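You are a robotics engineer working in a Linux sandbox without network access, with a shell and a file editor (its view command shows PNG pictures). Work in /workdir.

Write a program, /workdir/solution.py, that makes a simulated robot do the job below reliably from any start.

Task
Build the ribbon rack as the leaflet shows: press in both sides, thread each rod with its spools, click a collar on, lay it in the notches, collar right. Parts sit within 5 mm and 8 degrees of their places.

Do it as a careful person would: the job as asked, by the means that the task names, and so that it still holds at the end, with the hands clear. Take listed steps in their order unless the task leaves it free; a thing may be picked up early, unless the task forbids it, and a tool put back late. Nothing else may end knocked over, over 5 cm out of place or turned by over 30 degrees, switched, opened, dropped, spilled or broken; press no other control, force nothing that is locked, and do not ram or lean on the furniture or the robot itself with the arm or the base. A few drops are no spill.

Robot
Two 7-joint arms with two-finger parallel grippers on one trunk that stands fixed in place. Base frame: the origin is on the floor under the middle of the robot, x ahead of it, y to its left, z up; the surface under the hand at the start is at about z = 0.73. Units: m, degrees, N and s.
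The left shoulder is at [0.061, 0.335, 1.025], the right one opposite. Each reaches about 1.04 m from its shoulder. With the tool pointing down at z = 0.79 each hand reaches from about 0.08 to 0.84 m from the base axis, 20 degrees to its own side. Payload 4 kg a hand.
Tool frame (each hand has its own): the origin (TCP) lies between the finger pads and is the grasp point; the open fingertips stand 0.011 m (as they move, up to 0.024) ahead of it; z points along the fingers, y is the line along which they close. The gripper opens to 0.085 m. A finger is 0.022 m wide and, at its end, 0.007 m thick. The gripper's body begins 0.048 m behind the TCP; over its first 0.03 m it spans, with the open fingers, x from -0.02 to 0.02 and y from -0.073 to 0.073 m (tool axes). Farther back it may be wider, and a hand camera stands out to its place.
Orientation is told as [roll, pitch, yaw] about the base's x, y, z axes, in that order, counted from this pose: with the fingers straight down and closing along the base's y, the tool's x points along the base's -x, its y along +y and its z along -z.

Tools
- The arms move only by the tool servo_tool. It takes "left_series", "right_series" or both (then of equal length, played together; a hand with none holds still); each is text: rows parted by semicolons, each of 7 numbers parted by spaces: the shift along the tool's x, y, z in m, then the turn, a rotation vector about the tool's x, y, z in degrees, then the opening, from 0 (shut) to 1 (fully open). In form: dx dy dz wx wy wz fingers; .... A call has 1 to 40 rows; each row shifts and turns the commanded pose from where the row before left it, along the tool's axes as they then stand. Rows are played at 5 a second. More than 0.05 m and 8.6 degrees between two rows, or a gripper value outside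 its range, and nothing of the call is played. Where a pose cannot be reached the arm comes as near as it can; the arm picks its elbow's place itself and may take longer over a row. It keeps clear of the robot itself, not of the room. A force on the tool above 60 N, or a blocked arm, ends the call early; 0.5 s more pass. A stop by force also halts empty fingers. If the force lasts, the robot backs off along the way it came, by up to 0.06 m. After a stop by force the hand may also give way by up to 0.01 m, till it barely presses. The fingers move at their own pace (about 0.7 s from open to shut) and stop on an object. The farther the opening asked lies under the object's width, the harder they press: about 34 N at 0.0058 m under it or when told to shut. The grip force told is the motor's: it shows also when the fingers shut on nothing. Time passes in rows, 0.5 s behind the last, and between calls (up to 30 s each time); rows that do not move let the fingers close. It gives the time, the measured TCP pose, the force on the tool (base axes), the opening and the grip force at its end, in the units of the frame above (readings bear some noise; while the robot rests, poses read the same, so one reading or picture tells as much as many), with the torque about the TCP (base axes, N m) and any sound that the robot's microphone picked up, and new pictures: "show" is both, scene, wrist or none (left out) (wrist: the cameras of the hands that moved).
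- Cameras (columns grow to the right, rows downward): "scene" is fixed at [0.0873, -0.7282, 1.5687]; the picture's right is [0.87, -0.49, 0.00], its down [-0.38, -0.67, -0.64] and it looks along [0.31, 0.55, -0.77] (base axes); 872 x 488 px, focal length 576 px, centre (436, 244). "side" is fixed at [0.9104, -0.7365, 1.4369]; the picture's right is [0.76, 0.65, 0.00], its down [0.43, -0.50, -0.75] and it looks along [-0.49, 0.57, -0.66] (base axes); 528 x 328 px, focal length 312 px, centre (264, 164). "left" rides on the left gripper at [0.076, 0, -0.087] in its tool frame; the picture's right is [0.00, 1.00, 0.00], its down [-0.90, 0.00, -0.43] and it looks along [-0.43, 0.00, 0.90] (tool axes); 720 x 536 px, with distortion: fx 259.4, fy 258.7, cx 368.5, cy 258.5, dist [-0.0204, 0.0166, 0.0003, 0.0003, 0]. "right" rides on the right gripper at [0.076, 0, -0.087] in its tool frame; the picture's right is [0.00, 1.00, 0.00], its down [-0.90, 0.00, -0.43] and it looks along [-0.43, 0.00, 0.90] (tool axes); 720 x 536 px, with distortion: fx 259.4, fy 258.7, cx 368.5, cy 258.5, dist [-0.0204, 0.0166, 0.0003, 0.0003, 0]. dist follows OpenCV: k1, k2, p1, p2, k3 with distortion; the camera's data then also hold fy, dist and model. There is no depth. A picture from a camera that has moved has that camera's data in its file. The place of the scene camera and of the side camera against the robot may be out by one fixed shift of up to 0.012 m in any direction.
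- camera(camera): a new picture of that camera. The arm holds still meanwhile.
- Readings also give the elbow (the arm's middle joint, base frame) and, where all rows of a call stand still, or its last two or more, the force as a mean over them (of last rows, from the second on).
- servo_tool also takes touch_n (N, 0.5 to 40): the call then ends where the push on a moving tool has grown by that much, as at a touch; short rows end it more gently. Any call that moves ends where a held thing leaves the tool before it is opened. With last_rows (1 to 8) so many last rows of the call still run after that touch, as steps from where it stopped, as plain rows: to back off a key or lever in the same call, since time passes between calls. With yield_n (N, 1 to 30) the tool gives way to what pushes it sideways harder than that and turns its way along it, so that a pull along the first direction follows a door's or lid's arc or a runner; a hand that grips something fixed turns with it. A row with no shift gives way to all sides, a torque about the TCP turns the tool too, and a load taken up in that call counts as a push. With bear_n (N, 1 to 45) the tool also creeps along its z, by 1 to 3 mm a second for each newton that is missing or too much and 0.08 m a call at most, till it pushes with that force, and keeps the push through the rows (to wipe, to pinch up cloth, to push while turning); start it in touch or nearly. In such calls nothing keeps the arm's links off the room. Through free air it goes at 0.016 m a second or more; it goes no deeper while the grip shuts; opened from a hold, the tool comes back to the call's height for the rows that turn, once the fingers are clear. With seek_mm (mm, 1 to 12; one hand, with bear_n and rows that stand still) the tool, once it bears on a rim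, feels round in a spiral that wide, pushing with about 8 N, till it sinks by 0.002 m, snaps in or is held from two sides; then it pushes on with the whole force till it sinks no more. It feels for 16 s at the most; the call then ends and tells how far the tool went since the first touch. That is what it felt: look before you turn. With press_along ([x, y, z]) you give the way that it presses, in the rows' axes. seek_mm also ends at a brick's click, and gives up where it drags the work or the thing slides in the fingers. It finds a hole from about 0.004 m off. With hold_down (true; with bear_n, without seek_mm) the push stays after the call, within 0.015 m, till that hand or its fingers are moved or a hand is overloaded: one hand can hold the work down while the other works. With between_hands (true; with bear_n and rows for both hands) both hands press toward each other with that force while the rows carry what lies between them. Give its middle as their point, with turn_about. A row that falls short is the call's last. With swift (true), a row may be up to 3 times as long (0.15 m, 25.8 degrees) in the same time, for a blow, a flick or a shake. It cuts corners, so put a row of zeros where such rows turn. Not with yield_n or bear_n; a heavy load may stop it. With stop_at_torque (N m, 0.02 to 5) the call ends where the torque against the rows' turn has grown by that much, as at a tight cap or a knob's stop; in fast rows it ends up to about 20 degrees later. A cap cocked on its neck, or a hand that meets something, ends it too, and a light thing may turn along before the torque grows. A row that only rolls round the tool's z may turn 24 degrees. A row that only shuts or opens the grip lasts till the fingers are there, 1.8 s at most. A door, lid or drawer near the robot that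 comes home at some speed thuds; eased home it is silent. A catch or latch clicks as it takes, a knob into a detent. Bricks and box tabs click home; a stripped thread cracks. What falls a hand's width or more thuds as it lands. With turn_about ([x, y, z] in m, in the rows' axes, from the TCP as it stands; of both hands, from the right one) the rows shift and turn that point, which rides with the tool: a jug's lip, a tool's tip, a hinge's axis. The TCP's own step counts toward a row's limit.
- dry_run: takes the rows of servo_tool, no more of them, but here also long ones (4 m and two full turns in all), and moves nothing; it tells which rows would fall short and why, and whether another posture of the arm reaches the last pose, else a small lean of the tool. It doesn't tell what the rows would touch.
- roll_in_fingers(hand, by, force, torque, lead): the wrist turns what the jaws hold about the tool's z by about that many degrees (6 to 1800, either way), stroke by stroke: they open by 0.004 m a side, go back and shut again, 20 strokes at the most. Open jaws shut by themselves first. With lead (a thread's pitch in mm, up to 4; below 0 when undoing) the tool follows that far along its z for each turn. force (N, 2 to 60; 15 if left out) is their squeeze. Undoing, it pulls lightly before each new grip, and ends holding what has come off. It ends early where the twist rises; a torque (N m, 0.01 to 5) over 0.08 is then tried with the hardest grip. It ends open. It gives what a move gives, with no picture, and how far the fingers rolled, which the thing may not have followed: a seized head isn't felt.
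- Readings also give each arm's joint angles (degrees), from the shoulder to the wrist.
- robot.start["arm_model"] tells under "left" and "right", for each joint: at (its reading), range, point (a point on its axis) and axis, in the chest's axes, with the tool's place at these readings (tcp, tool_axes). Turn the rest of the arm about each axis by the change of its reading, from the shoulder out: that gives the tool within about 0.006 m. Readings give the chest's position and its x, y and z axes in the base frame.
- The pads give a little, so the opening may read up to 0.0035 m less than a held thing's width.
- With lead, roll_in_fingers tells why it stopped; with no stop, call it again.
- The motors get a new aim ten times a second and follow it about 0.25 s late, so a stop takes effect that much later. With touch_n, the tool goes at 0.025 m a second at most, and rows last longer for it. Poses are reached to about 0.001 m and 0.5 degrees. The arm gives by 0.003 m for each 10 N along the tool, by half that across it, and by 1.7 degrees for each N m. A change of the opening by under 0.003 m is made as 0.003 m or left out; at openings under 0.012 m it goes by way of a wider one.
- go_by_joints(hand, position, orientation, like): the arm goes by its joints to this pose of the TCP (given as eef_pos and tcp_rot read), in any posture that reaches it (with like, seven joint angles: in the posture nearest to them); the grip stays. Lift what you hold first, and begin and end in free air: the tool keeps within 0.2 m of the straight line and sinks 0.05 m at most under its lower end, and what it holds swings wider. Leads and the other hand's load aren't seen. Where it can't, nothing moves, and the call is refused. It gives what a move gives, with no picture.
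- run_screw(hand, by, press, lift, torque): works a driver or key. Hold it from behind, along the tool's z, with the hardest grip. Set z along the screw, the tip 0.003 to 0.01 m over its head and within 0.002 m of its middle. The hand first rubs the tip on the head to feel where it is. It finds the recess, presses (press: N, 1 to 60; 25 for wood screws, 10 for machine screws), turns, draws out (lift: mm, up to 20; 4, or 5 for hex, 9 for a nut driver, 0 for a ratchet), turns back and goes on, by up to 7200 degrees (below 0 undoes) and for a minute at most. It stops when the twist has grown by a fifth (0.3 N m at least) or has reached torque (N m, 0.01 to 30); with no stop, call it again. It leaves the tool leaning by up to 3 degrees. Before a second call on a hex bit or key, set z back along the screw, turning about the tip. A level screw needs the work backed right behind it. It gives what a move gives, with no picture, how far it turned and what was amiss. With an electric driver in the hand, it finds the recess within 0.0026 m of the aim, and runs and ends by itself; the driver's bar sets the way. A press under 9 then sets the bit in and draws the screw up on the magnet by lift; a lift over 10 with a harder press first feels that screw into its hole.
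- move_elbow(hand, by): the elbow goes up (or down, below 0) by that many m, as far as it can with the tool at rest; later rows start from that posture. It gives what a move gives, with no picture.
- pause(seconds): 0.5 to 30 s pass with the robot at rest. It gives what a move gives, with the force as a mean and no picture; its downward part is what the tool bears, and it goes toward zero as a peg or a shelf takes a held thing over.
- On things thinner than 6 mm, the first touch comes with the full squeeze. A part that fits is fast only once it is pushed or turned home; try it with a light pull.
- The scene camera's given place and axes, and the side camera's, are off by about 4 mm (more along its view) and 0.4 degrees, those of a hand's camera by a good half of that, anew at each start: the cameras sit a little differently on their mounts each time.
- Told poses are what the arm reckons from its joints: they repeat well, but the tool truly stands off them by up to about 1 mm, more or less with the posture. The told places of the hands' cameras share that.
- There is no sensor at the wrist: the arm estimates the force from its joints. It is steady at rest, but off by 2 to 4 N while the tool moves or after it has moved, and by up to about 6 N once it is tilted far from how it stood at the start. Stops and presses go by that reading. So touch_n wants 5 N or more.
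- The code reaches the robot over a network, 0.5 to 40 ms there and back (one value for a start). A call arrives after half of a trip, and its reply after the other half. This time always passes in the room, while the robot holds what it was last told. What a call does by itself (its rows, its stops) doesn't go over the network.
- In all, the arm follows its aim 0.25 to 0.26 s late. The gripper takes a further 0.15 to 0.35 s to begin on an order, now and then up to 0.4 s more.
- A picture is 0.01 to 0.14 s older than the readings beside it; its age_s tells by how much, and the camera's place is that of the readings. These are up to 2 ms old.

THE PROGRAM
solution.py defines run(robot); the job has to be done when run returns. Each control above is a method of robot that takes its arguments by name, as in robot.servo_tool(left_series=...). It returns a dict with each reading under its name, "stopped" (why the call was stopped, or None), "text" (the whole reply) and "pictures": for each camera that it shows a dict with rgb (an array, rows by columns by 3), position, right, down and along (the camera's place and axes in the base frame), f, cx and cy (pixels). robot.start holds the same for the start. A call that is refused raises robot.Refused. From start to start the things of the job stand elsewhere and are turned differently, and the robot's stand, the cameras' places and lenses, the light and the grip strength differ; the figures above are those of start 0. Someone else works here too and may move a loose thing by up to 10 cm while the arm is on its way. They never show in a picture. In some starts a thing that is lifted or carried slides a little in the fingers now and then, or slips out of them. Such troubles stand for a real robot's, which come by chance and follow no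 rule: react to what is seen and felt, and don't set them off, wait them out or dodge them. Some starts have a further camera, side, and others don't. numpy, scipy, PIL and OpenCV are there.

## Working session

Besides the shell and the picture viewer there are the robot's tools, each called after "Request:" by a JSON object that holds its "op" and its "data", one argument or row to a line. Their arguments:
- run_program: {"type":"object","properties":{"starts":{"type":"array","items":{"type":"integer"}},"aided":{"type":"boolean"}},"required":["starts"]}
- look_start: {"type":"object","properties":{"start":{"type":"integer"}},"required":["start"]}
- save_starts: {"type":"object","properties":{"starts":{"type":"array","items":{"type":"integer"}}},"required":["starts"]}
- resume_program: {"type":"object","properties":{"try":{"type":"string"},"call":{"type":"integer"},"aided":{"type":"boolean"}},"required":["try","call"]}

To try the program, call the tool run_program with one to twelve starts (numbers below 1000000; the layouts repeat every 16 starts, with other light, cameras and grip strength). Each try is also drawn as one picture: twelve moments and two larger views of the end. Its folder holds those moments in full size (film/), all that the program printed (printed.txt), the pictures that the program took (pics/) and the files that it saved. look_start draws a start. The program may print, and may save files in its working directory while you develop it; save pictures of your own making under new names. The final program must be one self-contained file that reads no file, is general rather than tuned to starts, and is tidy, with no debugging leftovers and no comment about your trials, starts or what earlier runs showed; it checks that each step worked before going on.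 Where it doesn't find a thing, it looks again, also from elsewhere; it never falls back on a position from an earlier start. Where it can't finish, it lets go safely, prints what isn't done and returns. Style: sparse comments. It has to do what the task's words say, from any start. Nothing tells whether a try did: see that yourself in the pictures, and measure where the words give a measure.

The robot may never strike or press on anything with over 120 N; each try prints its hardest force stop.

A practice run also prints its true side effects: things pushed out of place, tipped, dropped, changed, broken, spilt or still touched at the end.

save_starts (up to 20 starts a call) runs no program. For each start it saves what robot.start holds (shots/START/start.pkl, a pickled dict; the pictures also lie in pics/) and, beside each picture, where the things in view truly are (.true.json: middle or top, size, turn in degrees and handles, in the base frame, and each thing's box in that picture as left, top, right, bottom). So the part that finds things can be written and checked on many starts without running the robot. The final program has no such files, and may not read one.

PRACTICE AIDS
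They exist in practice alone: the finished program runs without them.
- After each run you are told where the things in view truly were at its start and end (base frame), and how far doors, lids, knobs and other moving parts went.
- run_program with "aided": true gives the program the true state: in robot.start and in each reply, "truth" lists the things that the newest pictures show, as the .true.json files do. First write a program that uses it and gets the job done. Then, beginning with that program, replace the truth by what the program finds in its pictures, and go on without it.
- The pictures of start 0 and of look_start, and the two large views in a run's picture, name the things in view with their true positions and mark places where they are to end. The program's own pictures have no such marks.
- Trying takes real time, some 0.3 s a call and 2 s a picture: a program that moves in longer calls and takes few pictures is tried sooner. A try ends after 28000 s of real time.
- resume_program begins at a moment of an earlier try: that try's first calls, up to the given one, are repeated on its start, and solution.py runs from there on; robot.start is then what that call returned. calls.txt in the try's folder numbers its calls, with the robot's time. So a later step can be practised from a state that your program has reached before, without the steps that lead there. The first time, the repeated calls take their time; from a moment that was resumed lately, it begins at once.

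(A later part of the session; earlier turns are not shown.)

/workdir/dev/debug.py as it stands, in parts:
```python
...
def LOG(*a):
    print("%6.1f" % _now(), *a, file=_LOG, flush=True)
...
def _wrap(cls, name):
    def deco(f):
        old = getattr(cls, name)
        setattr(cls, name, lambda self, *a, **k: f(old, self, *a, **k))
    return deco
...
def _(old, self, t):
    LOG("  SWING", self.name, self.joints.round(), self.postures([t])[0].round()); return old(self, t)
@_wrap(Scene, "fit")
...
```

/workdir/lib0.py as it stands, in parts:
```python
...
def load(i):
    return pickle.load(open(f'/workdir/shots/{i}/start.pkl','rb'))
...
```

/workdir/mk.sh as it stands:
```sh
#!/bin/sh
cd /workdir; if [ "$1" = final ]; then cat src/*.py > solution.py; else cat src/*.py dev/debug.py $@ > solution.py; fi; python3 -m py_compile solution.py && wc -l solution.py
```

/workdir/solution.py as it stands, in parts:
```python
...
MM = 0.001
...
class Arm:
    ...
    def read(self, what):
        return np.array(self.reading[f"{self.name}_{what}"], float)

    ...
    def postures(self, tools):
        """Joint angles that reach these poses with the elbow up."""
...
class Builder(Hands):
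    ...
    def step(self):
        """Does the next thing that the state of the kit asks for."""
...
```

Request:
{"op": "run_program", "data": {
  "starts": [4,20,0,1,5,7]
}}

```text
start 4: the program ran to its end; ended at 926 s after 595 calls; force stops 0; side effects: none; picture: runs/012_start4/film.png
truly, at the start (base frame, m): spool rod middle [0.469, 0.085, 0.815], turned -90.0 degrees; red ribbon spool middle [0.543, -0.385, 0.75], turned 146.0 degrees; gold ribbon spool middle [0.564, 0.305, 0.75], turned -90.0 degrees; green ribbon spool middle [0.617, -0.46, 0.75], turned 85.0 degrees; white ribbon spool middle [0.687, 0.225, 0.75], turned 83.0 degrees; spool rod middle [0.569, 0.085, 0.815], turned -90.0 degrees; blue ribbon spool middle [0.469, 0.22, 0.75], turned -90.0 degrees; white ribbon spool middle [0.454, -0.467, 0.75], turned 38.0 degrees; pink ribbon spool middle [0.481, 0.371, 0.75], turned 67.0 degrees; red ribbon spool middle [0.695, 0.388, 0.75], turned -35.0 degrees; spool rod middle [0.669, 0.085, 0.815], turned -90.0 degrees; green ribbon spool middle [0.564, 0.22, 0.75], turned -90.0 degrees; pink ribbon spool middle [0.434, -0.313, 0.75], turned 121.0 degrees; gold ribbon spool middle [0.716, -0.416, 0.75], turned 141.0 degrees; blue ribbon spool middle [0.659, -0.3, 0.75], turned -90.0 degrees; stepped rack side middle [0.579, -0.175, 0.787], turned -90.0 degrees
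truly, at the end (base frame, m): spool rod middle [0.641, -0.051, 0.829], turned 180.0 degrees; red ribbon spool middle [0.579, -0.081, 0.812], turned -180.0 degrees; gold ribbon spool middle [0.517, -0.036, 0.796], turned -180.0 degrees; green ribbon spool middle [0.641, -0.016, 0.828], turned 0.0 degrees; white ribbon spool middle [0.579, -0.036, 0.812], turned 0.0 degrees; spool rod middle [0.579, -0.049, 0.813], turned 0.0 degrees; blue ribbon spool middle [0.579, -0.014, 0.812], turned -180.0 degrees; white ribbon spool middle [0.517, -0.081, 0.796], turned -180.0 degrees; pink ribbon spool middle [0.641, -0.039, 0.828], turned 0.0 degrees; red ribbon spool middle [0.517, -0.014, 0.796], turned -180.0 degrees; spool rod middle [0.517, -0.049, 0.797], turned 0.0 degrees; green ribbon spool middle [0.517, -0.058, 0.796], turned 0.0 degrees; pink ribbon spool middle [0.579, -0.058, 0.812], turned -180.0 degrees; gold ribbon spool middle [0.641, -0.06, 0.828], turned 0.0 degrees; blue ribbon spool middle [0.641, -0.082, 0.828], turned 180.0 degrees; stepped rack side middle [0.579, 0.012, 0.795], turned -90.0 degrees
OK ['485:the left arm was stopped', '491:the left arm fell short', '572:the left arm was stopped', '632:the left arm was stopped']

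start 20: the program ran to its end; ended at 988 s after 607 calls; force stops 0; side effects: none; picture: runs/012_start20/film.png
truly, at the start (base frame, m): spool rod middle [0.469, 0.085, 0.815], turned -90.0 degrees; red ribbon spool middle [0.543, -0.385, 0.75], turned 146.0 degrees; gold ribbon spool middle [0.564, 0.305, 0.75], turned -90.0 degrees; green ribbon spool middle [0.617, -0.46, 0.75], turned 85.0 degrees; white ribbon spool middle [0.687, 0.225, 0.75], turned 83.0 degrees; spool rod middle [0.569, 0.085, 0.815], turned -90.0 degrees; blue ribbon spool middle [0.469, 0.22, 0.75], turned -90.0 degrees; white ribbon spool middle [0.454, -0.467, 0.75], turned 38.0 degrees; pink ribbon spool middle [0.481, 0.371, 0.75], turned 67.0 degrees; red ribbon spool middle [0.695, 0.388, 0.75], turned -35.0 degrees; spool rod middle [0.669, 0.085, 0.815], turned -90.0 degrees; green ribbon spool middle [0.564, 0.22, 0.75], turned -90.0 degrees; pink ribbon spool middle [0.434, -0.313, 0.75], turned 121.0 degrees; gold ribbon spool middle [0.716, -0.416, 0.75], turned 141.0 degrees; blue ribbon spool middle [0.659, -0.3, 0.75], turned -90.0 degrees; stepped rack side middle [0.579, -0.175, 0.787], turned -90.0 degrees
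truly, at the end (base frame, m): spool rod middle [0.64, -0.049, 0.829], turned 0.0 degrees; red ribbon spool middle [0.57, -0.329, 0.841], turned 148.0 degrees; gold ribbon spool middle [0.564, 0.305, 0.75], turned -90.0 degrees; green ribbon spool middle [0.64, -0.014, 0.828], turned 0.0 degrees; white ribbon spool middle [0.57, -0.33, 0.798], turned 64.0 degrees; spool rod middle [0.57, -0.329, 0.811], turned -91.0 degrees; blue ribbon spool middle [0.57, -0.33, 0.776], turned -90.0 degrees; white ribbon spool middle [0.454, -0.467, 0.75], turned 38.0 degrees; pink ribbon spool middle [0.64, -0.037, 0.828], turned -180.0 degrees; red ribbon spool middle [0.695, 0.388, 0.75], turned -35.0 degrees; spool rod middle [0.669, 0.085, 0.815], turned -90.0 degrees; green ribbon spool middle [0.564, 0.22, 0.75], turned -90.0 degrees; pink ribbon spool middle [0.57, -0.329, 0.819], turned 92.0 degrees; gold ribbon spool middle [0.639, -0.059, 0.828], turned 0.0 degrees; blue ribbon spool middle [0.64, -0.081, 0.828], turned 0.0 degrees; stepped rack side middle [0.578, 0.012, 0.795], turned -90.0 degrees
Given up, since not found: rod, rod. Still to do: lay the back rod in its notches, lay the middle rod in its notches, thread the front rod, click its collar on, lay the front rod in its notches.
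FAIL ['491:the left arm was stopped', '491:there is no way to put the rod in its place', '562:the left arm was stopped', '674:not found: rod', '719:not found: rod', '764:not found: rod', '817:not found: rod', '869:not found: rod', '914:not found: rod', '955:not found: rod, rod']

start 0: the program ran to its end; ended at 1133 s after 721 calls; force stops 0; side effects: none; picture: runs/012_start0/film.png
truly, at the start (base frame, m): spool rod middle [0.455, -0.018, 0.811], turned 141.0 degrees; red ribbon spool middle [0.481, -0.388, 0.75], turned -80.0 degrees; gold ribbon spool middle [0.514, 0.205, 0.75], turned -90.0 degrees; green ribbon spool middle [0.499, -0.501, 0.75], turned -68.0 degrees; white ribbon spool middle [0.67, 0.106, 0.75], turned -86.0 degrees; spool rod middle [0.515, -0.015, 0.816], turned -90.0 degrees; blue ribbon spool middle [0.419, 0.12, 0.75], turned -90.0 degrees; white ribbon spool middle [0.407, -0.539, 0.75], turned 93.0 degrees; pink ribbon spool middle [0.399, 0.287, 0.75], turned 99.0 degrees; red ribbon spool middle [0.691, 0.238, 0.75], turned 144.0 degrees; spool rod middle [0.559, -0.014, 0.802], turned 135.0 degrees; green ribbon spool middle [0.514, 0.12, 0.75], turned -90.0 degrees; pink ribbon spool middle [0.348, -0.382, 0.75], turned 157.0 degrees; gold ribbon spool middle [0.616, -0.51, 0.75], turned -109.0 degrees; blue ribbon spool middle [0.641, -0.407, 0.75], turned 169.0 degrees; stepped rack side middle [0.529, -0.275, 0.787], turned -90.0 degrees
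truly, at the end (base frame, m): spool rod middle [0.591, -0.151, 0.829], turned 0.0 degrees; red ribbon spool middle [0.529, -0.182, 0.812], turned 0.0 degrees; gold ribbon spool middle [0.468, -0.137, 0.796], turned 0.0 degrees; green ribbon spool middle [0.468, -0.16, 0.796], turned 0.0 degrees; white ribbon spool middle [0.529, -0.138, 0.812], turned 0.0 degrees; spool rod middle [0.529, -0.15, 0.813], turned 0.0 degrees; blue ribbon spool middle [0.53, -0.115, 0.812], turned 0.0 degrees; white ribbon spool middle [0.468, -0.182, 0.796], turned 180.0 degrees; pink ribbon spool middle [0.591, -0.138, 0.828], turned 0.0 degrees; red ribbon spool middle [0.468, -0.114, 0.796], turned 0.0 degrees; spool rod middle [0.468, -0.15, 0.797], turned 180.0 degrees; green ribbon spool middle [0.591, -0.115, 0.828], turned 180.0 degrees; pink ribbon spool middle [0.529, -0.16, 0.812], turned 180.0 degrees; gold ribbon spool middle [0.591, -0.16, 0.828], turned 180.0 degrees; blue ribbon spool middle [0.591, -0.182, 0.828], turned 180.0 degrees; stepped rack side middle [0.53, -0.088, 0.795], turned -90.0 degrees
OK ['90:not found: rod', '130:not found: rod', '163:not found: rod', '210:not found: rod', '243:not found: rod', '286:not found: rod', '842:the left arm was stopped']

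start 1: the program ran to its end; ended at 1104 s after 662 calls; force stops 0; side effects: none; picture: runs/012_start1/film.png
truly, at the start (base frame, m): spool rod middle [0.401, 0.08, 0.811], turned -26.0 degrees; red ribbon spool middle [0.439, -0.31, 0.75], turned 85.0 degrees; gold ribbon spool middle [0.464, 0.305, 0.75], turned -90.0 degrees; green ribbon spool middle [0.442, -0.483, 0.75], turned -22.0 degrees; white ribbon spool middle [0.536, 0.231, 0.75], turned 11.0 degrees; spool rod middle [0.469, 0.085, 0.815], turned -90.0 degrees; blue ribbon spool middle [0.369, 0.22, 0.75], turned -90.0 degrees; white ribbon spool middle [0.299, -0.452, 0.75], turned 173.0 degrees; pink ribbon spool middle [0.391, 0.296, 0.75], turned -177.0 degrees; red ribbon spool middle [0.658, 0.272, 0.75], turned -37.0 degrees; spool rod middle [0.637, 0.095, 0.796], turned -93.0 degrees; green ribbon spool middle [0.464, 0.22, 0.75], turned -90.0 degrees; pink ribbon spool middle [0.344, -0.336, 0.75], turned -168.0 degrees; gold ribbon spool middle [0.572, -0.453, 0.75], turned 44.0 degrees; blue ribbon spool middle [0.6, -0.341, 0.75], turned -125.0 degrees; stepped rack side middle [0.479, -0.175, 0.787], turned -90.0 degrees
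truly, at the end (base frame, m): spool rod middle [0.54, -0.05, 0.829], turned -179.0 degrees; red ribbon spool middle [0.416, -0.015, 0.796], turned -179.0 degrees; gold ribbon spool middle [0.54, -0.06, 0.828], turned 1.0 degrees; green ribbon spool middle [0.416, -0.06, 0.796], turned 1.0 degrees; white ribbon spool middle [0.478, -0.037, 0.812], turned 1.0 degrees; spool rod middle [0.478, -0.05, 0.813], turned 1.0 degrees; blue ribbon spool middle [0.541, -0.082, 0.828], turned 1.0 degrees; white ribbon spool middle [0.416, -0.082, 0.796], turned -179.0 degrees; pink ribbon spool middle [0.479, -0.059, 0.812], turned -179.0 degrees; red ribbon spool middle [0.479, -0.081, 0.812], turned 1.0 degrees; spool rod middle [0.416, -0.051, 0.797], turned 1.0 degrees; green ribbon spool middle [0.54, -0.015, 0.828], turned 1.0 degrees; pink ribbon spool middle [0.54, -0.038, 0.828], turned 1.0 degrees; gold ribbon spool middle [0.416, -0.038, 0.796], turned 1.0 degrees; blue ribbon spool middle [0.478, -0.014, 0.812], turned 1.0 degrees; stepped rack side middle [0.477, 0.011, 0.795], turned -89.0 degrees
OK ['213:the rod is not where it should be', '531:the right arm fell short', '574:the left arm was stopped', '694:the left arm was stopped', '696:the left arm was stopped', '778:the left arm was stopped']

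start 5: the program ran to its end; ended at 1176 s after 770 calls; force stops 0; side effects: none; picture: runs/012_start5/film.png
truly, at the start (base frame, m): spool rod middle [0.57, -0.042, 0.751], turned 85.0 degrees; red ribbon spool middle [0.564, -0.4, 0.75], turned -90.0 degrees; gold ribbon spool middle [0.564, 0.205, 0.75], turned -90.0 degrees; green ribbon spool middle [0.541, -0.51, 0.75], turned -89.0 degrees; white ribbon spool middle [0.733, 0.117, 0.75], turned -65.0 degrees; spool rod middle [0.569, -0.015, 0.815], turned -90.0 degrees; blue ribbon spool middle [0.469, 0.12, 0.75], turned -90.0 degrees; white ribbon spool middle [0.468, -0.537, 0.75], turned -28.0 degrees; pink ribbon spool middle [0.492, 0.203, 0.75], turned 0.0 degrees; red ribbon spool middle [0.692, 0.287, 0.75], turned 106.0 degrees; spool rod middle [0.669, -0.015, 0.815], turned -90.0 degrees; green ribbon spool middle [0.564, 0.12, 0.75], turned -90.0 degrees; pink ribbon spool middle [0.469, -0.4, 0.75], turned -90.0 degrees; gold ribbon spool middle [0.655, -0.45, 0.75], turned -136.0 degrees; blue ribbon spool middle [0.764, -0.427, 0.75], turned -21.0 degrees; stepped rack side middle [0.579, -0.275, 0.787], turned -90.0 degrees
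truly, at the end (base frame, m): spool rod middle [0.641, -0.15, 0.829], turned 180.0 degrees; red ribbon spool middle [0.518, -0.115, 0.796], turned 0.0 degrees; gold ribbon spool middle [0.518, -0.138, 0.796], turned 0.0 degrees; green ribbon spool middle [0.518, -0.16, 0.796], turned 0.0 degrees; white ribbon spool middle [0.58, -0.136, 0.812], turned 0.0 degrees; spool rod middle [0.58, -0.149, 0.813], turned 0.0 degrees; blue ribbon spool middle [0.58, -0.113, 0.812], turned 180.0 degrees; white ribbon spool middle [0.518, -0.182, 0.796], turned 0.0 degrees; pink ribbon spool middle [0.641, -0.137, 0.828], turned 180.0 degrees; red ribbon spool middle [0.58, -0.181, 0.812], turned 180.0 degrees; spool rod middle [0.518, -0.15, 0.797], turned 0.0 degrees; green ribbon spool middle [0.641, -0.115, 0.828], turned 0.0 degrees; pink ribbon spool middle [0.58, -0.158, 0.812], turned 180.0 degrees; gold ribbon spool middle [0.641, -0.16, 0.828], turned 0.0 degrees; blue ribbon spool middle [0.641, -0.182, 0.828], turned 180.0 degrees; stepped rack side middle [0.579, -0.088, 0.795], turned -90.0 degrees
OK ['548:the left arm was stopped', '548:there is no way to put the rod in its place', '608:the left arm was stopped', '675:the left arm was stopped', '744:the left arm was stopped', '811:the right arm was stopped', '882:the left arm was stopped']

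start 7: the program ran to its end; ended at 1035 s after 656 calls; force stops 0; side effects: none; picture: runs/012_start7/film.png
truly, at the start (base frame, m): spool rod middle [0.468, 0.186, 0.815], turned -92.0 degrees; red ribbon spool middle [0.552, -0.188, 0.75], turned 53.0 degrees; gold ribbon spool middle [0.564, 0.405, 0.75], turned -90.0 degrees; green ribbon spool middle [0.575, -0.323, 0.75], turned 108.0 degrees; white ribbon spool middle [0.684, 0.336, 0.75], turned 10.0 degrees; spool rod middle [0.474, 0.148, 0.751], turned -55.0 degrees; blue ribbon spool middle [0.485, 0.359, 0.75], turned -113.0 degrees; white ribbon spool middle [0.453, -0.358, 0.75], turned -98.0 degrees; pink ribbon spool middle [0.448, 0.445, 0.75], turned 29.0 degrees; red ribbon spool middle [0.705, 0.482, 0.75], turned 142.0 degrees; spool rod middle [0.669, 0.185, 0.815], turned -90.0 degrees; green ribbon spool middle [0.564, 0.32, 0.75], turned -90.0 degrees; pink ribbon spool middle [0.423, -0.182, 0.75], turned -164.0 degrees; gold ribbon spool middle [0.698, -0.317, 0.75], turned -152.0 degrees; blue ribbon spool middle [0.659, -0.2, 0.75], turned -90.0 degrees; stepped rack side middle [0.579, -0.075, 0.787], turned -90.0 degrees
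truly, at the end (base frame, m): spool rod middle [0.64, 0.051, 0.829], turned 0.0 degrees; red ribbon spool middle [0.515, 0.086, 0.796], turned 0.0 degrees; gold ribbon spool middle [0.515, 0.063, 0.796], turned -180.0 degrees; green ribbon spool middle [0.515, 0.041, 0.796], turned 0.0 degrees; white ribbon spool middle [0.515, 0.019, 0.796], turned 0.0 degrees; spool rod middle [0.578, 0.048, 0.813], turned -180.0 degrees; blue ribbon spool middle [0.578, 0.084, 0.812], turned -180.0 degrees; white ribbon spool middle [0.578, 0.062, 0.812], turned -180.0 degrees; pink ribbon spool middle [0.64, 0.063, 0.828], turned -180.0 degrees; red ribbon spool middle [0.578, 0.017, 0.812], turned -180.0 degrees; spool rod middle [0.515, 0.051, 0.797], turned -180.0 degrees; green ribbon spool middle [0.64, 0.086, 0.828], turned 0.0 degrees; pink ribbon spool middle [0.577, 0.039, 0.812], turned -180.0 degrees; gold ribbon spool middle [0.639, 0.041, 0.828], turned 0.0 degrees; blue ribbon spool middle [0.64, 0.019, 0.828], turned 0.0 degrees; stepped rack side middle [0.577, 0.112, 0.795], turned -90.0 degrees
OK ['371:the blue spool was missed', '593:the left arm was stopped', '595:the left arm was stopped', '865:the left arm was stopped', '865:there is no way to put the rod in its place', '929:the left arm fell short']
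```

```bash
cd /workdir; for r in 4 20 5 7; do echo == $r; grep -B4 -E "TROUBLE.*(stopped|short)" runs/012_start$r/log.txt | grep -vE "fit|review|search" | cut -c1-330 | head -24; done
```

```text
== 4
 467.4   TAKE rod [ -5.5 135.4  75.8] 1.30 left az120 tilt69 cam-0.9 in part [-5.6  9.8 74.1] open 66
 474.5   shot 51 left bias [ 0.8 -0.4 -0.2] j [  19.   53.  -22.  123. -115.   52.    2.]
 485.0   SWING left [  23.   36.  -28.  121. -104.   46.  -22.] [-64.  48.   0.  85.  79.  74. 147.]
 485.0 TROUBLE lay the left arm was stopped
 485.0 LAY rod
 491.0 TROUBLE lay the left arm fell short
--
 551.9   TAKE rod [ -5.  134.5  76.6] 1.72 left az67 tilt69 cam+0.9 in part [ 3.9 10.6 74.1] open 66
 562.3   shot 62 left bias [ 1.3  0.3 -0.6] j [  5.  68.  -4.  63. -55.  93. 135.]
 572.6   SWING left [  5.  58.  -5.  63. -56.  98. 127.] [-60.  45.   0.  75.  59.  69.  -6.]
 572.6 TROUBLE lay the left arm was stopped
--
 612.9   TAKE rod [ -5.1 134.1  76.7] 2.18 left az65 tilt69 cam-0.9 in part [ 3.9 10.6 74.1] open 66
 622.9   shot 73 left bias [ 1.  -0.1 -0.1] j [ -3.  69.  14.  60. -67. 104. -41.]
 632.9   SWING left [ -1.  59.   9.  59. -65. 107. -51.] [-62.  45.   0.  80.  69.  70. 161.]
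 632.9 TROUBLE lay the left arm was stopped
== 20
 470.6   SWING left [ -0.  51. -71.  57.  48.  97.  57.] [   2.   27.    0.  121. -103.   58.  -34.]
 480.7   shot 51 left bias [-1.2  0.2  0.1] j [   2.   50.    0.  124. -115.   68.   -6.]
 491.0   SWING left [   4.   28.   -1.  122. -104.   59.  -31.] [-64.  46.   0.  83.  78.  75. 150.]
 491.0 TROUBLE lay the left arm was stopped
--
 542.6   TAKE rod [ -6.  135.   76.3] 1.73 left az67 tilt70 cam+0.9 in part [ 3.9 10.6 74.1] open 66
 553.0   shot 62 left bias [-0.8  0.8 -0.3] j [  5.  67.  -4.  64. -56.  93. 136.]
 562.9   SWING left [  5.  58.  -5.  64. -57.  98. 128.] [-62.  47.   0.  80.  70.  70. -21.]
 562.9 TROUBLE lay the left arm was stopped
== 5
 532.4   TAKE rod [ -6.  136.3  76.5] 1.53 left az60 tilt69 cam+0.9 in part [ 5.6  9.8 74.1] open 66
 537.5   shot 56 left bias [-0.8  1.1 -0.7] j [  4.  76. -31.  50. -35.  86. 119.]
 548.1   SWING left [  4.  67. -32.  49. -37.  90. 111.] [-67.  58.   0.  55.  64.  79.  -9.]
 548.1 TROUBLE lay the left arm was stopped
--
 588.0   TAKE rod [ -5.3 135.5  76.3] 1.78 left az100 tilt70 cam-0.9 in part [-2.  11.1 74.1] open 66
 597.7   shot 67 left bias [-0.8  1.   0.1] j [-10.  54.   6. 104. -99.  69. -24.]
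 608.4   SWING left [-10.  40.   6. 103. -91.  68. -40.] [-68.  59.   0.  59.  73.  81. 160.]
 608.4 TROUBLE lay the left arm was stopped
--
 654.7   TAKE rod [ -5.7 135.1  76.3] 2.38 left az60 tilt70 cam+0.9 in part [ 5.6  9.8 74.1] open 66
 665.5   shot 78 left bias [-0.9  1.1 -0.5] j [-10.  73.   8.  50. -68. 100. 130.]
 675.4   SWING left [-10.  64.   8.  50. -68. 105. 122.] [-66.  58.   0.  55.  64.  79.  -9.]
 675.4 TROUBLE lay the left arm was stopped
--
 725.0   TAKE rod [ -6.1 135.4  76.5] 2.48 left az90 tilt70 cam-0.9 in part [-0.  11.3 74.1] open 66
 734.7   shot 89 left bias [-1.   0.8  0. ] j [-152.  -74.  123.   94.  -32.   33.  -59.]
 744.9   SWING left [-151.  -61.  121.   94.  -34.   39.  -69.] [-68.  60.   0.  59.  74.  81. 159.]
 744.9 TROUBLE lay the left arm was stopped
--
 793.9   SWING right [  -8.   48.   -0.   61.   44.   91. -121.] [ 58.  54.   0.  59. -56.  93. -61.]
 801.3   shot 100 right bias [ 0.4 -0.4 -0.1] j [ 59.  62.   1.  65. -55.  85. -50.]
 811.9   SWING right [ 59.  53.   1.  61. -55.  91. -60.] [  5.  19.   0. 127. 122.  31. 147.]
 811.9 TROUBLE lay the right arm was stopped
== 7
 576.2   TAKE rod [ -6.2 135.8  76.1] 0.97 left az89 tilt69 cam-0.9 in part [ 0.  11.3 74.1] open 66
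 583.6   shot 62 left bias [ 0.6 -0.6 -0. ] j [ 14.  59.   6.  87. -67.  87. -31.]
 593.8   SWING left [ 13.  47.   7.  87. -67.  92. -42.] [-57.  36.   0. 100.  77.  64. 150.]
 593.8 TROUBLE lay the left arm was stopped
 593.8 LAY rod
 595.4   SWING left [ 13.  41.   7.  83. -66.  96. -51.] [ -34.   65.    0.    0.   20.  125. -114.]
 595.4 TROUBLE lay the left arm was stopped
--
 848.3   TAKE rod [ 93.  136.2  75.8] 1.42 left az90 tilt69 cam-0.9 in part [-0.  11.3 74.1] open 66
 855.2   shot 92 left bias [ 0.8 -0.8  0.1] j [ 18.  68.  -8.  63. -60.  84. -49.]
 865.5   SWING left [ 18.  57.  -9.  61. -59.  89. -61.] [-61.  30.   0. 100.  62.  65. 164.]
 865.5 TROUBLE lay the left arm was stopped
--
 907.8 LAY rod
 907.8   TAKE rod [ 93.3 134.7  76.6] 1.77 left az84 tilt59 cam+0.9 in part [ 1.8 10.2 76. ] open 66
 917.5   shot 103 left bias [ 0.9 -0.2 -0.5] j [ 18.  67. -14.  56. -44.  82. 122.]
 929.4 TROUBLE lay the left arm fell short
```

```bash
cd /workdir && ls runs/012_start4 | grep -v pkl; grep -n -iE "dry_run|go_by" runs/012_start4/calls.txt | sed -n '1,3p'; grep -n -B2 -A2 -E "go_by" runs/012_start4/calls.txt | cut -c1-260 | head -40; grep -E "TAKE rod|measure.*49\.[0-9] supports.*/1[0-9][0-9] " runs/012_start*/log.txt | cut -c6-150 | head -70
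```

```text
calls.txt
film
film.png
log.txt
pics
printed.txt
solution.py
1:1 0.1 s dry_run
3:3 5.8 s dry_run
6:6 8.6 s dry_run
315-315 491.0 s dry_run
316-316 492.7 s servo_tool
317:317 500.8 s go_by_joints
318-318 502.7 s servo_tool
319-319 502.7 s camera
--
350-350 540.9 s dry_run
351-351 542.4 s servo_tool
352:352 550.0 s go_by_joints
353-353 551.9 s servo_tool
354-354 551.9 s camera
012_start0/log.txt: 321.3   TAKE rod [-69.9 132.   73. ] 0.10 right az120 tilt54 cam-0.8 in part [-2.2  6.2 68.6] open 27
012_start0/log.txt: 363.0   TAKE rod [ 34.3 136.9  63.6] 0.15 right az338 tilt23 cam-0.4 in part [ 6.4 -1.3 80.6] open 27
012_start0/log.txt: 392.2   TAKE rod [-10.1 135.   77.8] 0.11 right az297 tilt53 cam-0.8 in part [ 3.3 -5.7 68.6] open 27
012_start0/log.txt: 650.2   TAKE rod [-102.4  134.6   76.6] 0.00 right az159 tilt60 cam-0.9 in part [-9.8  3.6 76. ] open 66
012_start0/log.txt: 672.4   measure az269 tilt29 cam+0.5 hold [ 0.6 -0.1  0. ] [-0.   2.2  0.1] gap 49.9 supports 60/178 60/178 39/160 35/197 27/
012_start0/log.txt: 839.3   TAKE rod [ -5.4 135.8  75.6] 1.52 left az70 tilt69 cam-0.9 in part [ 3.9 10.6 74.1] open 66
012_start0/log.txt: 868.6   TAKE rod [ -4.8 134.8  76.2] 1.69 left az102 tilt69 cam-0.9 in part [-2.  11.1 74.1] open 66
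012_start0/log.txt: 900.4   measure az201 tilt71 cam+0.1 hold [ 1.1 -0.3 -1.1] [ 0.1  1.3 -0.2] gap 49.9 supports 57/188 57/188 42/193 34/236 23/
012_start0/log.txt:1086.2   TAKE rod [ 96.4 134.2  76.9] 1.76 left az70 tilt59 cam+0.9 in part [ 3.6  9.8 76. ] open 66
012_start1/log.txt:  48.2   TAKE rod [-73.8 130.1  72.2] 0.10 left az246 tilt54 cam-0.8 in part [-2.2 -6.2 68.6] open 27
012_start1/log.txt:  89.2   TAKE rod [161.3 144.2  57.9] 0.45 right az179 tilt13 cam-0.2 in part [-6.5  0.6 56.6] open 27
012_start1/log.txt: 408.2   TAKE rod [-108.   135.7   75.7] 0.00 right az289 tilt60 cam-0.9 in part [ 3.6 -9.8 76. ] open 66
012_start1/log.txt: 675.8   TAKE rod [ -7.6 136.4  76. ] 1.20 left az95 tilt70 cam-0.9 in part [ 0.  11.3 74.1] open 66
012_start1/log.txt: 698.5   measure az95 tilt70 cam-0.9 hold [1.6 0.1 0.4] [-0.   0.6  0. ] gap 49.5 supports 63/245 67/191 67/191 38/184 20/241 
012_start1/log.txt: 758.1   TAKE rod [ -5.1 135.   77. ] 1.90 left az97 tilt70 cam-0.9 in part [-0.  11.3 74.1] open 66
012_start1/log.txt: 780.6   measure az97 tilt70 cam-0.9 hold [1.2 0.1 0.2] [-0.   0.1  0. ] gap 49.5 supports 65/257 67/191 67/191 43/219 24/250 
012_start1/log.txt: 831.1   TAKE rod [ -4.8 134.5  76.1] 2.10 left az64 tilt69 cam+0.9 in part [ 5.6  9.8 74.1] open 66
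012_start1/log.txt:1048.9   TAKE rod [ 94.1 134.6  76.2] 1.53 left az100 tilt70 cam-0.9 in part [-2.  11.1 74.1] open 66
012_start20/log.txt: 281.3   TAKE rod [-105.2  134.4   75.9] 0.00 right az290 tilt59 cam-0.9 in part [ 3.6 -9.8 76. ] open 66
012_start20/log.txt: 301.4   measure az269 tilt29 cam+0.5 hold [ 0.7  0.1 -1.4] [-0.   1.1  0.1] gap 49.9 supports 67/182 67/182 36/168 34/193 26
012_start20/log.txt: 468.5   TAKE rod [ -6.  135.8  75.5] 1.31 left az120 tilt70 cam-0.9 in part [-5.6  9.8 74.1] open 66
012_start20/log.txt: 493.1   measure az120 tilt69 cam-0.9 hold [ 1.  -0.2  1.4] [-0.   0.8  0.1] gap 49.6 supports 62/271 66/190 66/190 37/189 24
012_start20/log.txt: 542.6   TAKE rod [ -6.  135.   76.3] 1.73 left az67 tilt70 cam+0.9 in part [ 3.9 10.6 74.1] open 66
012_start20/log.txt: 564.8   measure az67 tilt70 cam+0.9 hold [-3.9 -0.3  1.4] [-0.   0.5 -0.1] gap 49.6 supports 65/188 49/249 49/247 24/249 35/
012_start4/log.txt: 272.3   TAKE rod [-106.7  135.6   76.1] 0.00 right az180 tilt59 cam-0.9 in part [-10.4   0.   76. ] open 66
012_start4/log.txt: 294.3   measure az270 tilt29 cam+0.5 hold [ 0.6  0.1 -1. ] [ 0.   0.9 -0. ] gap 49.5 supports 59/183 59/183 46/193 46/188 27/
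012_start4/log.txt: 467.4   TAKE rod [ -5.5 135.4  75.8] 1.30 left az120 tilt69 cam-0.9 in part [-5.6  9.8 74.1] open 66
012_start4/log.txt: 502.7   measure az120 tilt70 cam-0.9 hold [ 0.7  0.4 -0.1] [ 0.2  0.2 -0.4] gap 49.9 supports 53/271 55/190 61/189 27/190 30/
012_start4/log.txt: 551.9   TAKE rod [ -5.  134.5  76.6] 1.72 left az67 tilt69 cam+0.9 in part [ 3.9 10.6 74.1] open 66
012_start4/log.txt: 574.6   measure az67 tilt69 cam+0.9 hold [-1.   0.2  0.1] [-0.1 -0.9 -0.4] gap 49.9 supports 75/196 71/241 66/245 30/228 40/2
012_start4/log.txt: 612.9   TAKE rod [ -5.1 134.1  76.7] 2.18 left az65 tilt69 cam-0.9 in part [ 3.9 10.6 74.1] open 66
012_start4/log.txt: 634.8   measure az65 tilt69 cam-0.9 hold [ 1.6  0.1 -0.2] [ 0.2  0.1 -0.4] gap 49.9 supports 66/245 69/188 69/188 46/179 31/2
012_start4/log.txt: 676.8   TAKE rod [ -4.9 133.8  76.4] 2.37 right az142 tilt80 cam+1.0 in part [-10.2   5.9  72.1] open 66
012_start4/log.txt: 704.2   measure az192 tilt51 cam-0.1 hold [ 1.5  0.4 -0.1] [0.1 0.8 0.6] gap 49.9 supports 61/245 66/243 31/224 34/245 25/187
012_start4/log.txt: 882.2   TAKE rod [ 94.9 134.2  76.6] 1.61 left az80 tilt59 cam+0.9 in part [ 1.8 10.2 76. ] open 66
012_start5/log.txt:  38.9   TAKE rod [ -5.3 108.6  12.5] 2.54 right az263 tilt9 cam-0.0 in part [-7.6 -2.4  3.2] open 25
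012_start5/log.txt:  83.2   TAKE rod [  99.9 -384.5   11.8] 1.13 right az29 tilt14 cam+0.2 in part [-14.9  -0.   66.1] open 27
012_start5/log.txt: 334.3   TAKE rod [-105.8  135.2   76.3] 0.00 right az269 tilt60 cam-0.9 in part [ -0.  -10.4  76. ] open 66
012_start5/log.txt: 532.4   TAKE rod [ -6.  136.3  76.5] 1.53 left az60 tilt69 cam+0.9 in part [ 5.6  9.8 74.1] open 66
012_start5/log.txt: 550.1   measure az59 tilt69 cam+0.9 hold [-1.  -0.1  1.1] [ 0.1 -0.   0.2] gap 49.6 supports 78/213 74/257 74/257 27/236 30/1
012_start5/log.txt: 588.0   TAKE rod [ -5.3 135.5  76.3] 1.78 left az100 tilt70 cam-0.9 in part [-2.  11.1 74.1] open 66
012_start5/log.txt: 654.7   TAKE rod [ -5.7 135.1  76.3] 2.38 left az60 tilt70 cam+0.9 in part [ 5.6  9.8 74.1] open 66
012_start5/log.txt: 725.0   TAKE rod [ -6.1 135.4  76.5] 2.48 left az90 tilt70 cam-0.9 in part [-0.  11.3 74.1] open 66
012_start5/log.txt: 746.9   measure az89 tilt69 cam-0.9 hold [ 1.3 -0.1  0.4] [ 0.1 -0.  -0.2] gap 49.6 supports 66/273 68/191 68/191 38/215 31/2
012_start5/log.txt: 790.9   TAKE rod [ -5.7 136.   75.3] 2.50 right az130 tilt60 cam-0.9 in part [-6.7  8.  76. ] open 66
012_start5/log.txt: 855.9   TAKE rod [ -5.1 135.9  76.2] 2.93 left az60 tilt70 cam+0.9 in part [ 5.6  9.8 74.1] open 66
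012_start5/log.txt: 883.9   measure az59 tilt70 cam+0.9 hold [-0.7 -0.2  0.5] [-0.   0.1 -0.1] gap 49.6 supports 79/211 71/255 71/255 31/240 31/1
012_start5/log.txt: 922.3   TAKE rod [ -5.4 135.9  76.3] 3.00 right az130 tilt60 cam+0.9 in part [-6.7  8.  76. ] open 66
012_start5/log.txt:1118.9   TAKE rod [ 94.4 133.4  77. ] 1.78 left az80 tilt60 cam+0.9 in part [ 1.8 10.2 76. ] open 66
012_start7/log.txt:  39.6   TAKE rod [-100.5   97.5   12.8] 0.69 right az181 tilt40 cam+0.7 in part [ 17.6   2.4 128.4] open 27
012_start7/log.txt: 325.6   TAKE rod [-106.1  134.1   75.7] 0.15 right az289 tilt59 cam-0.9 in part [ 3.6 -9.8 76. ] open 66
012_start7/log.txt: 348.2   measure az269 tilt29 cam+0.5 hold [ 1.   0.2 -1.5] [-0.1  1.   0.2] gap 49.9 supports 61/180 61/180 48/193 38/186 25/
012_start7/log.txt: 576.2   TAKE rod [ -6.2 135.8  76.1] 0.97 left az89 tilt69 cam-0.9 in part [ 0.  11.3 74.1] open 66
012_start7/log.txt: 597.8   measure az89 tilt69 cam-0.9 hold [1.3 0.1 0.6] [ 0. -0. -0.] gap 49.7 supports 63/273 65/189 65/189 45/186 23/244 21/
012_start7/log.txt: 639.0   TAKE rod [ -6.1 135.7  76.5] 1.76 right az155 tilt70 cam-0.9 in part [-10.6   3.9  74.1] open 66
012_start7/log.txt: 664.8   measure az202 tilt61 cam+0.2 hold [ 1.4 -0.5 -1.5] [ 0.1  2.4 -0.2] gap 49.9 supports 57/187 56/186 33/178 32/235 23/
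012_start7/log.txt: 848.3   TAKE rod [ 93.  136.2  75.8] 1.42 left az90 tilt69 cam-0.9 in part [-0.  11.3 74.1] open 66
012_start7/log.txt: 867.5   measure az90 tilt69 cam-0.9 hold [ 1.4  0.4 -1.5] [-0.1 -1.3  0.1] gap 49.7 supports 68/275 65/190 65/190 31/187 26/2
012_start7/log.txt: 907.8   TAKE rod [ 93.3 134.7  76.6] 1.77 left az84 tilt59 cam+0.9 in part [ 1.8 10.2 76. ] open 66
012_start7/log.txt: 978.6   TAKE rod [ 93.6 135.5  77. ] 2.11 right az166 tilt70 cam-0.9 in part [-10.6   3.9  74.1] open 66
012_start7/log.txt: 998.2   measure az205 tilt52 cam+0.2 hold [ 0.7 -0.  -1.3] [ 0.   1.2 -0.1] gap 49.7 supports 53/187 53/187 45/178 28/234 20/
```

```bash
cd /workdir && cat > dev/resume.py <<'EOF'
"""usage: resume.py RUN N  -> builds solution.py that goes on from picture N of that run"""
import sys, pickle, base64, subprocess, os
run, n = sys.argv[1], int(sys.argv[2]); d = '/workdir/runs/' + run
shots = [pickle.load(open(d + '/s%03d.pkl' % i, 'rb')) for i in range(n + 1)]
last = {s['hand']: s['state'] for s in shots}
st = pickle.load(open(d + '/start.pkl', 'rb'))
blob = base64.b64encode(pickle.dumps((last, shots[-1]['hand'], st))).decode()
cams = [l for l in open(d + '/calls.txt') if 'camera' in l]
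open('/workdir/dev/_res.py', 'w').write('''
import base64
def _rebuild(x, memo):
    if isinstance(x, list): return [_rebuild(v, memo) for v in x]
    if isinstance(x, dict) and "__class__" in x:
        if id(x) not in memo:
            memo[id(x)] = o = object.__new__(globals()[x["__class__"]])
            o.__dict__.update({k: _rebuild(v, memo) for k, v in x.items() if k != "__class__"})
        return memo[id(x)]
    if isinstance(x, dict): return {k: _rebuild(v, memo) for k, v in x.items()}
    return x
_init0 = Builder.__init__
def _init(self, robot):
    last, hand, st = pickle.loads(base64.b64decode("%s"))
    now = robot.start; robot.start = st; _init0(self, robot); robot.start = now
    r = robot.pause(seconds=0.5)
    for h, a in self.arms.items():
        W, held, hold, a.mount, width = _rebuild(pickle.loads(last[h]), {}); a.reading = r; a.opening = a.gap
        if h == hand:
            self.scene, self.active = W, a
            if held: a.held, a.hold, a.width, a.origin, a.opening = held, hold, width, held.pose, (width - 8 * MM if isinstance(held, Spool) else 0)
Builder.__init__ = _init
''' % blob)
subprocess.run(['/workdir/mk.sh', 'dev/_res.py'] + sys.argv[3:]); print('call', cams[n - len(shots) + (len(shots))].split()[0])
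EOF
python3 - <<'EOF'
f='/workdir/dev/debug.py'
s=open(f).read()
s=s.replace('''self.postures([t])[0].round()); return old(self, t)''','''self.postures([t])[0].round()); r = old(self, t)
    if r: LOG("  swing:", r[:400])
    return r
@_wrap(Arm, "reaches")
def _(old, self, path):
    robot = self.robot
    class P:
        def dry_run(_, **k):
            r = robot.dry_run(**k)
            if "would fall short" in r["text"]: LOG("  dry:", r["text"][:600].replace("\\n", " | "), "of", len(list(k.values())[0].split(";")))
            return r
    self.robot = P()
    try: return old(self, path)
    finally: self.robot = robot''')
open(f,'w').write(s)
EOF
cat > dev/e7.py <<'EOF'
def run(robot):
    b = Builder(robot)
    for k in range(2):
        try: b.step()
        except Trouble as e: print(e)
EOF
python3 dev/resume.py 012_start4 51 dev/e7.py
```

```text
1882 solution.py
call 306
```

Request:
{"op": "resume_program", "data": {
  "try": "012_start4",
  "call": 306
}}

```text
start 4: the program ran to its end; ended at 494 s after 14 calls; force stops 0; side effects: rr spool03 is still touched; rr spool21 is still touched; picture: runs/013_start4/film.png
truly, at the start (base frame, m): spool rod middle [0.469, 0.085, 0.815], turned -90.0 degrees; red ribbon spool middle [0.543, -0.385, 0.75], turned 146.0 degrees; gold ribbon spool middle [0.564, 0.305, 0.75], turned -90.0 degrees; green ribbon spool middle [0.617, -0.46, 0.75], turned 85.0 degrees; white ribbon spool middle [0.687, 0.225, 0.75], turned 83.0 degrees; spool rod middle [0.569, 0.085, 0.815], turned -90.0 degrees; blue ribbon spool middle [0.469, 0.22, 0.75], turned -90.0 degrees; white ribbon spool middle [0.454, -0.467, 0.75], turned 38.0 degrees; pink ribbon spool middle [0.481, 0.371, 0.75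], turned 67.0 degrees; red ribbon spool middle [0.695, 0.388, 0.75], turned -35.0 degrees; spool rod middle [0.669, 0.085, 0.815], turned -90.0 degrees; green ribbon spool middle [0.564, 0.22, 0.75], turned -90.0 degrees; pink ribbon spool middle [0.434, -0.313, 0.75], turned 121.0 degrees; gold ribbon spool middle [0.716, -0.416, 0.75], turned 141.0 degrees; blue ribbon spool middle [0.659, -0.3, 0.75], turned -90.0 degrees; stepped rack side middle [0.579, -0.175, 0.787], turned -90.0 degrees
truly, at the end (base frame, m): spool rod middle [0.642, -0.05, 0.829], turned 180.0 degrees; red ribbon spool middle [0.642, -0.081, 0.878], turned -179.0 degrees; gold ribbon spool middle [0.564, 0.305, 0.75], turned -90.0 degrees; green ribbon spool middle [0.642, -0.015, 0.828], turned 0.0 degrees; white ribbon spool middle [0.642, -0.037, 0.878], turned 1.0 degrees; spool rod middle [0.642, -0.049, 0.877], turned 180.0 degrees; blue ribbon spool middle [0.641, -0.014, 0.878], turned 180.0 degrees; white ribbon spool middle [0.454, -0.467, 0.75], turned 38.0 degrees; pink ribbon spool middle [0.642, -0.038, 0.828], turned 0.0 degrees; red ribbon spool middle [0.695, 0.388, 0.75], turned -35.0 degrees; spool rod middle [0.669, 0.085, 0.815], turned -90.0 degrees; green ribbon spool middle [0.564, 0.22, 0.75], turned -90.0 degrees; pink ribbon spool middle [0.642, -0.059, 0.878], turned -179.0 degrees; gold ribbon spool middle [0.641, -0.06, 0.828], turned 0.0 degrees; blue ribbon spool middle [0.642, -0.082, 0.828], turned 180.0 degrees; stepped rack side middle [0.579, 0.012, 0.795], turned -90.0 degrees
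the left arm was stopped
the left arm fell short
```

```bash
cd /workdir && cat $(ls -d runs/013* | tail -1)/log.txt | cut -c1-800
```

```text
 475.5 LAY rod
 475.5   TAKE rod [ -5.5 135.4  75.8] 1.30 left az120 tilt69 cam-0.9 in part [-5.6  9.8 74.1] open 66
 478.0   shot 0 left bias [ 1.3 -0.2 -0. ] j [  19.   54.  -22.  123. -114.   51.    2.]
 478.0   fit rod 65/273 moved [ 1.2 -2.   1.1] tilt 0.1
 486.6   dry: left hand would fall short: row 9, 10, 11, 12, 13, 14, 15, 16, 17, 18, 19, 20 (row 9: joint 6 at its end (1 is at the shoulder); short by 0.008 m and 17.0 degrees; another posture of the arm reaches the last pose) of 20
 488.6   SWING left [  23.   36.  -28.  122. -106.   46.  -20.] [-62.  45.   0.  81.  69.  70. 160.]
 488.6   swing: it found no way there; nothing moved
 488.6 TROUBLE lay the left arm was stopped
 488.6 LAY rod
 494.5 TROUBLE lay the left arm fell short
```

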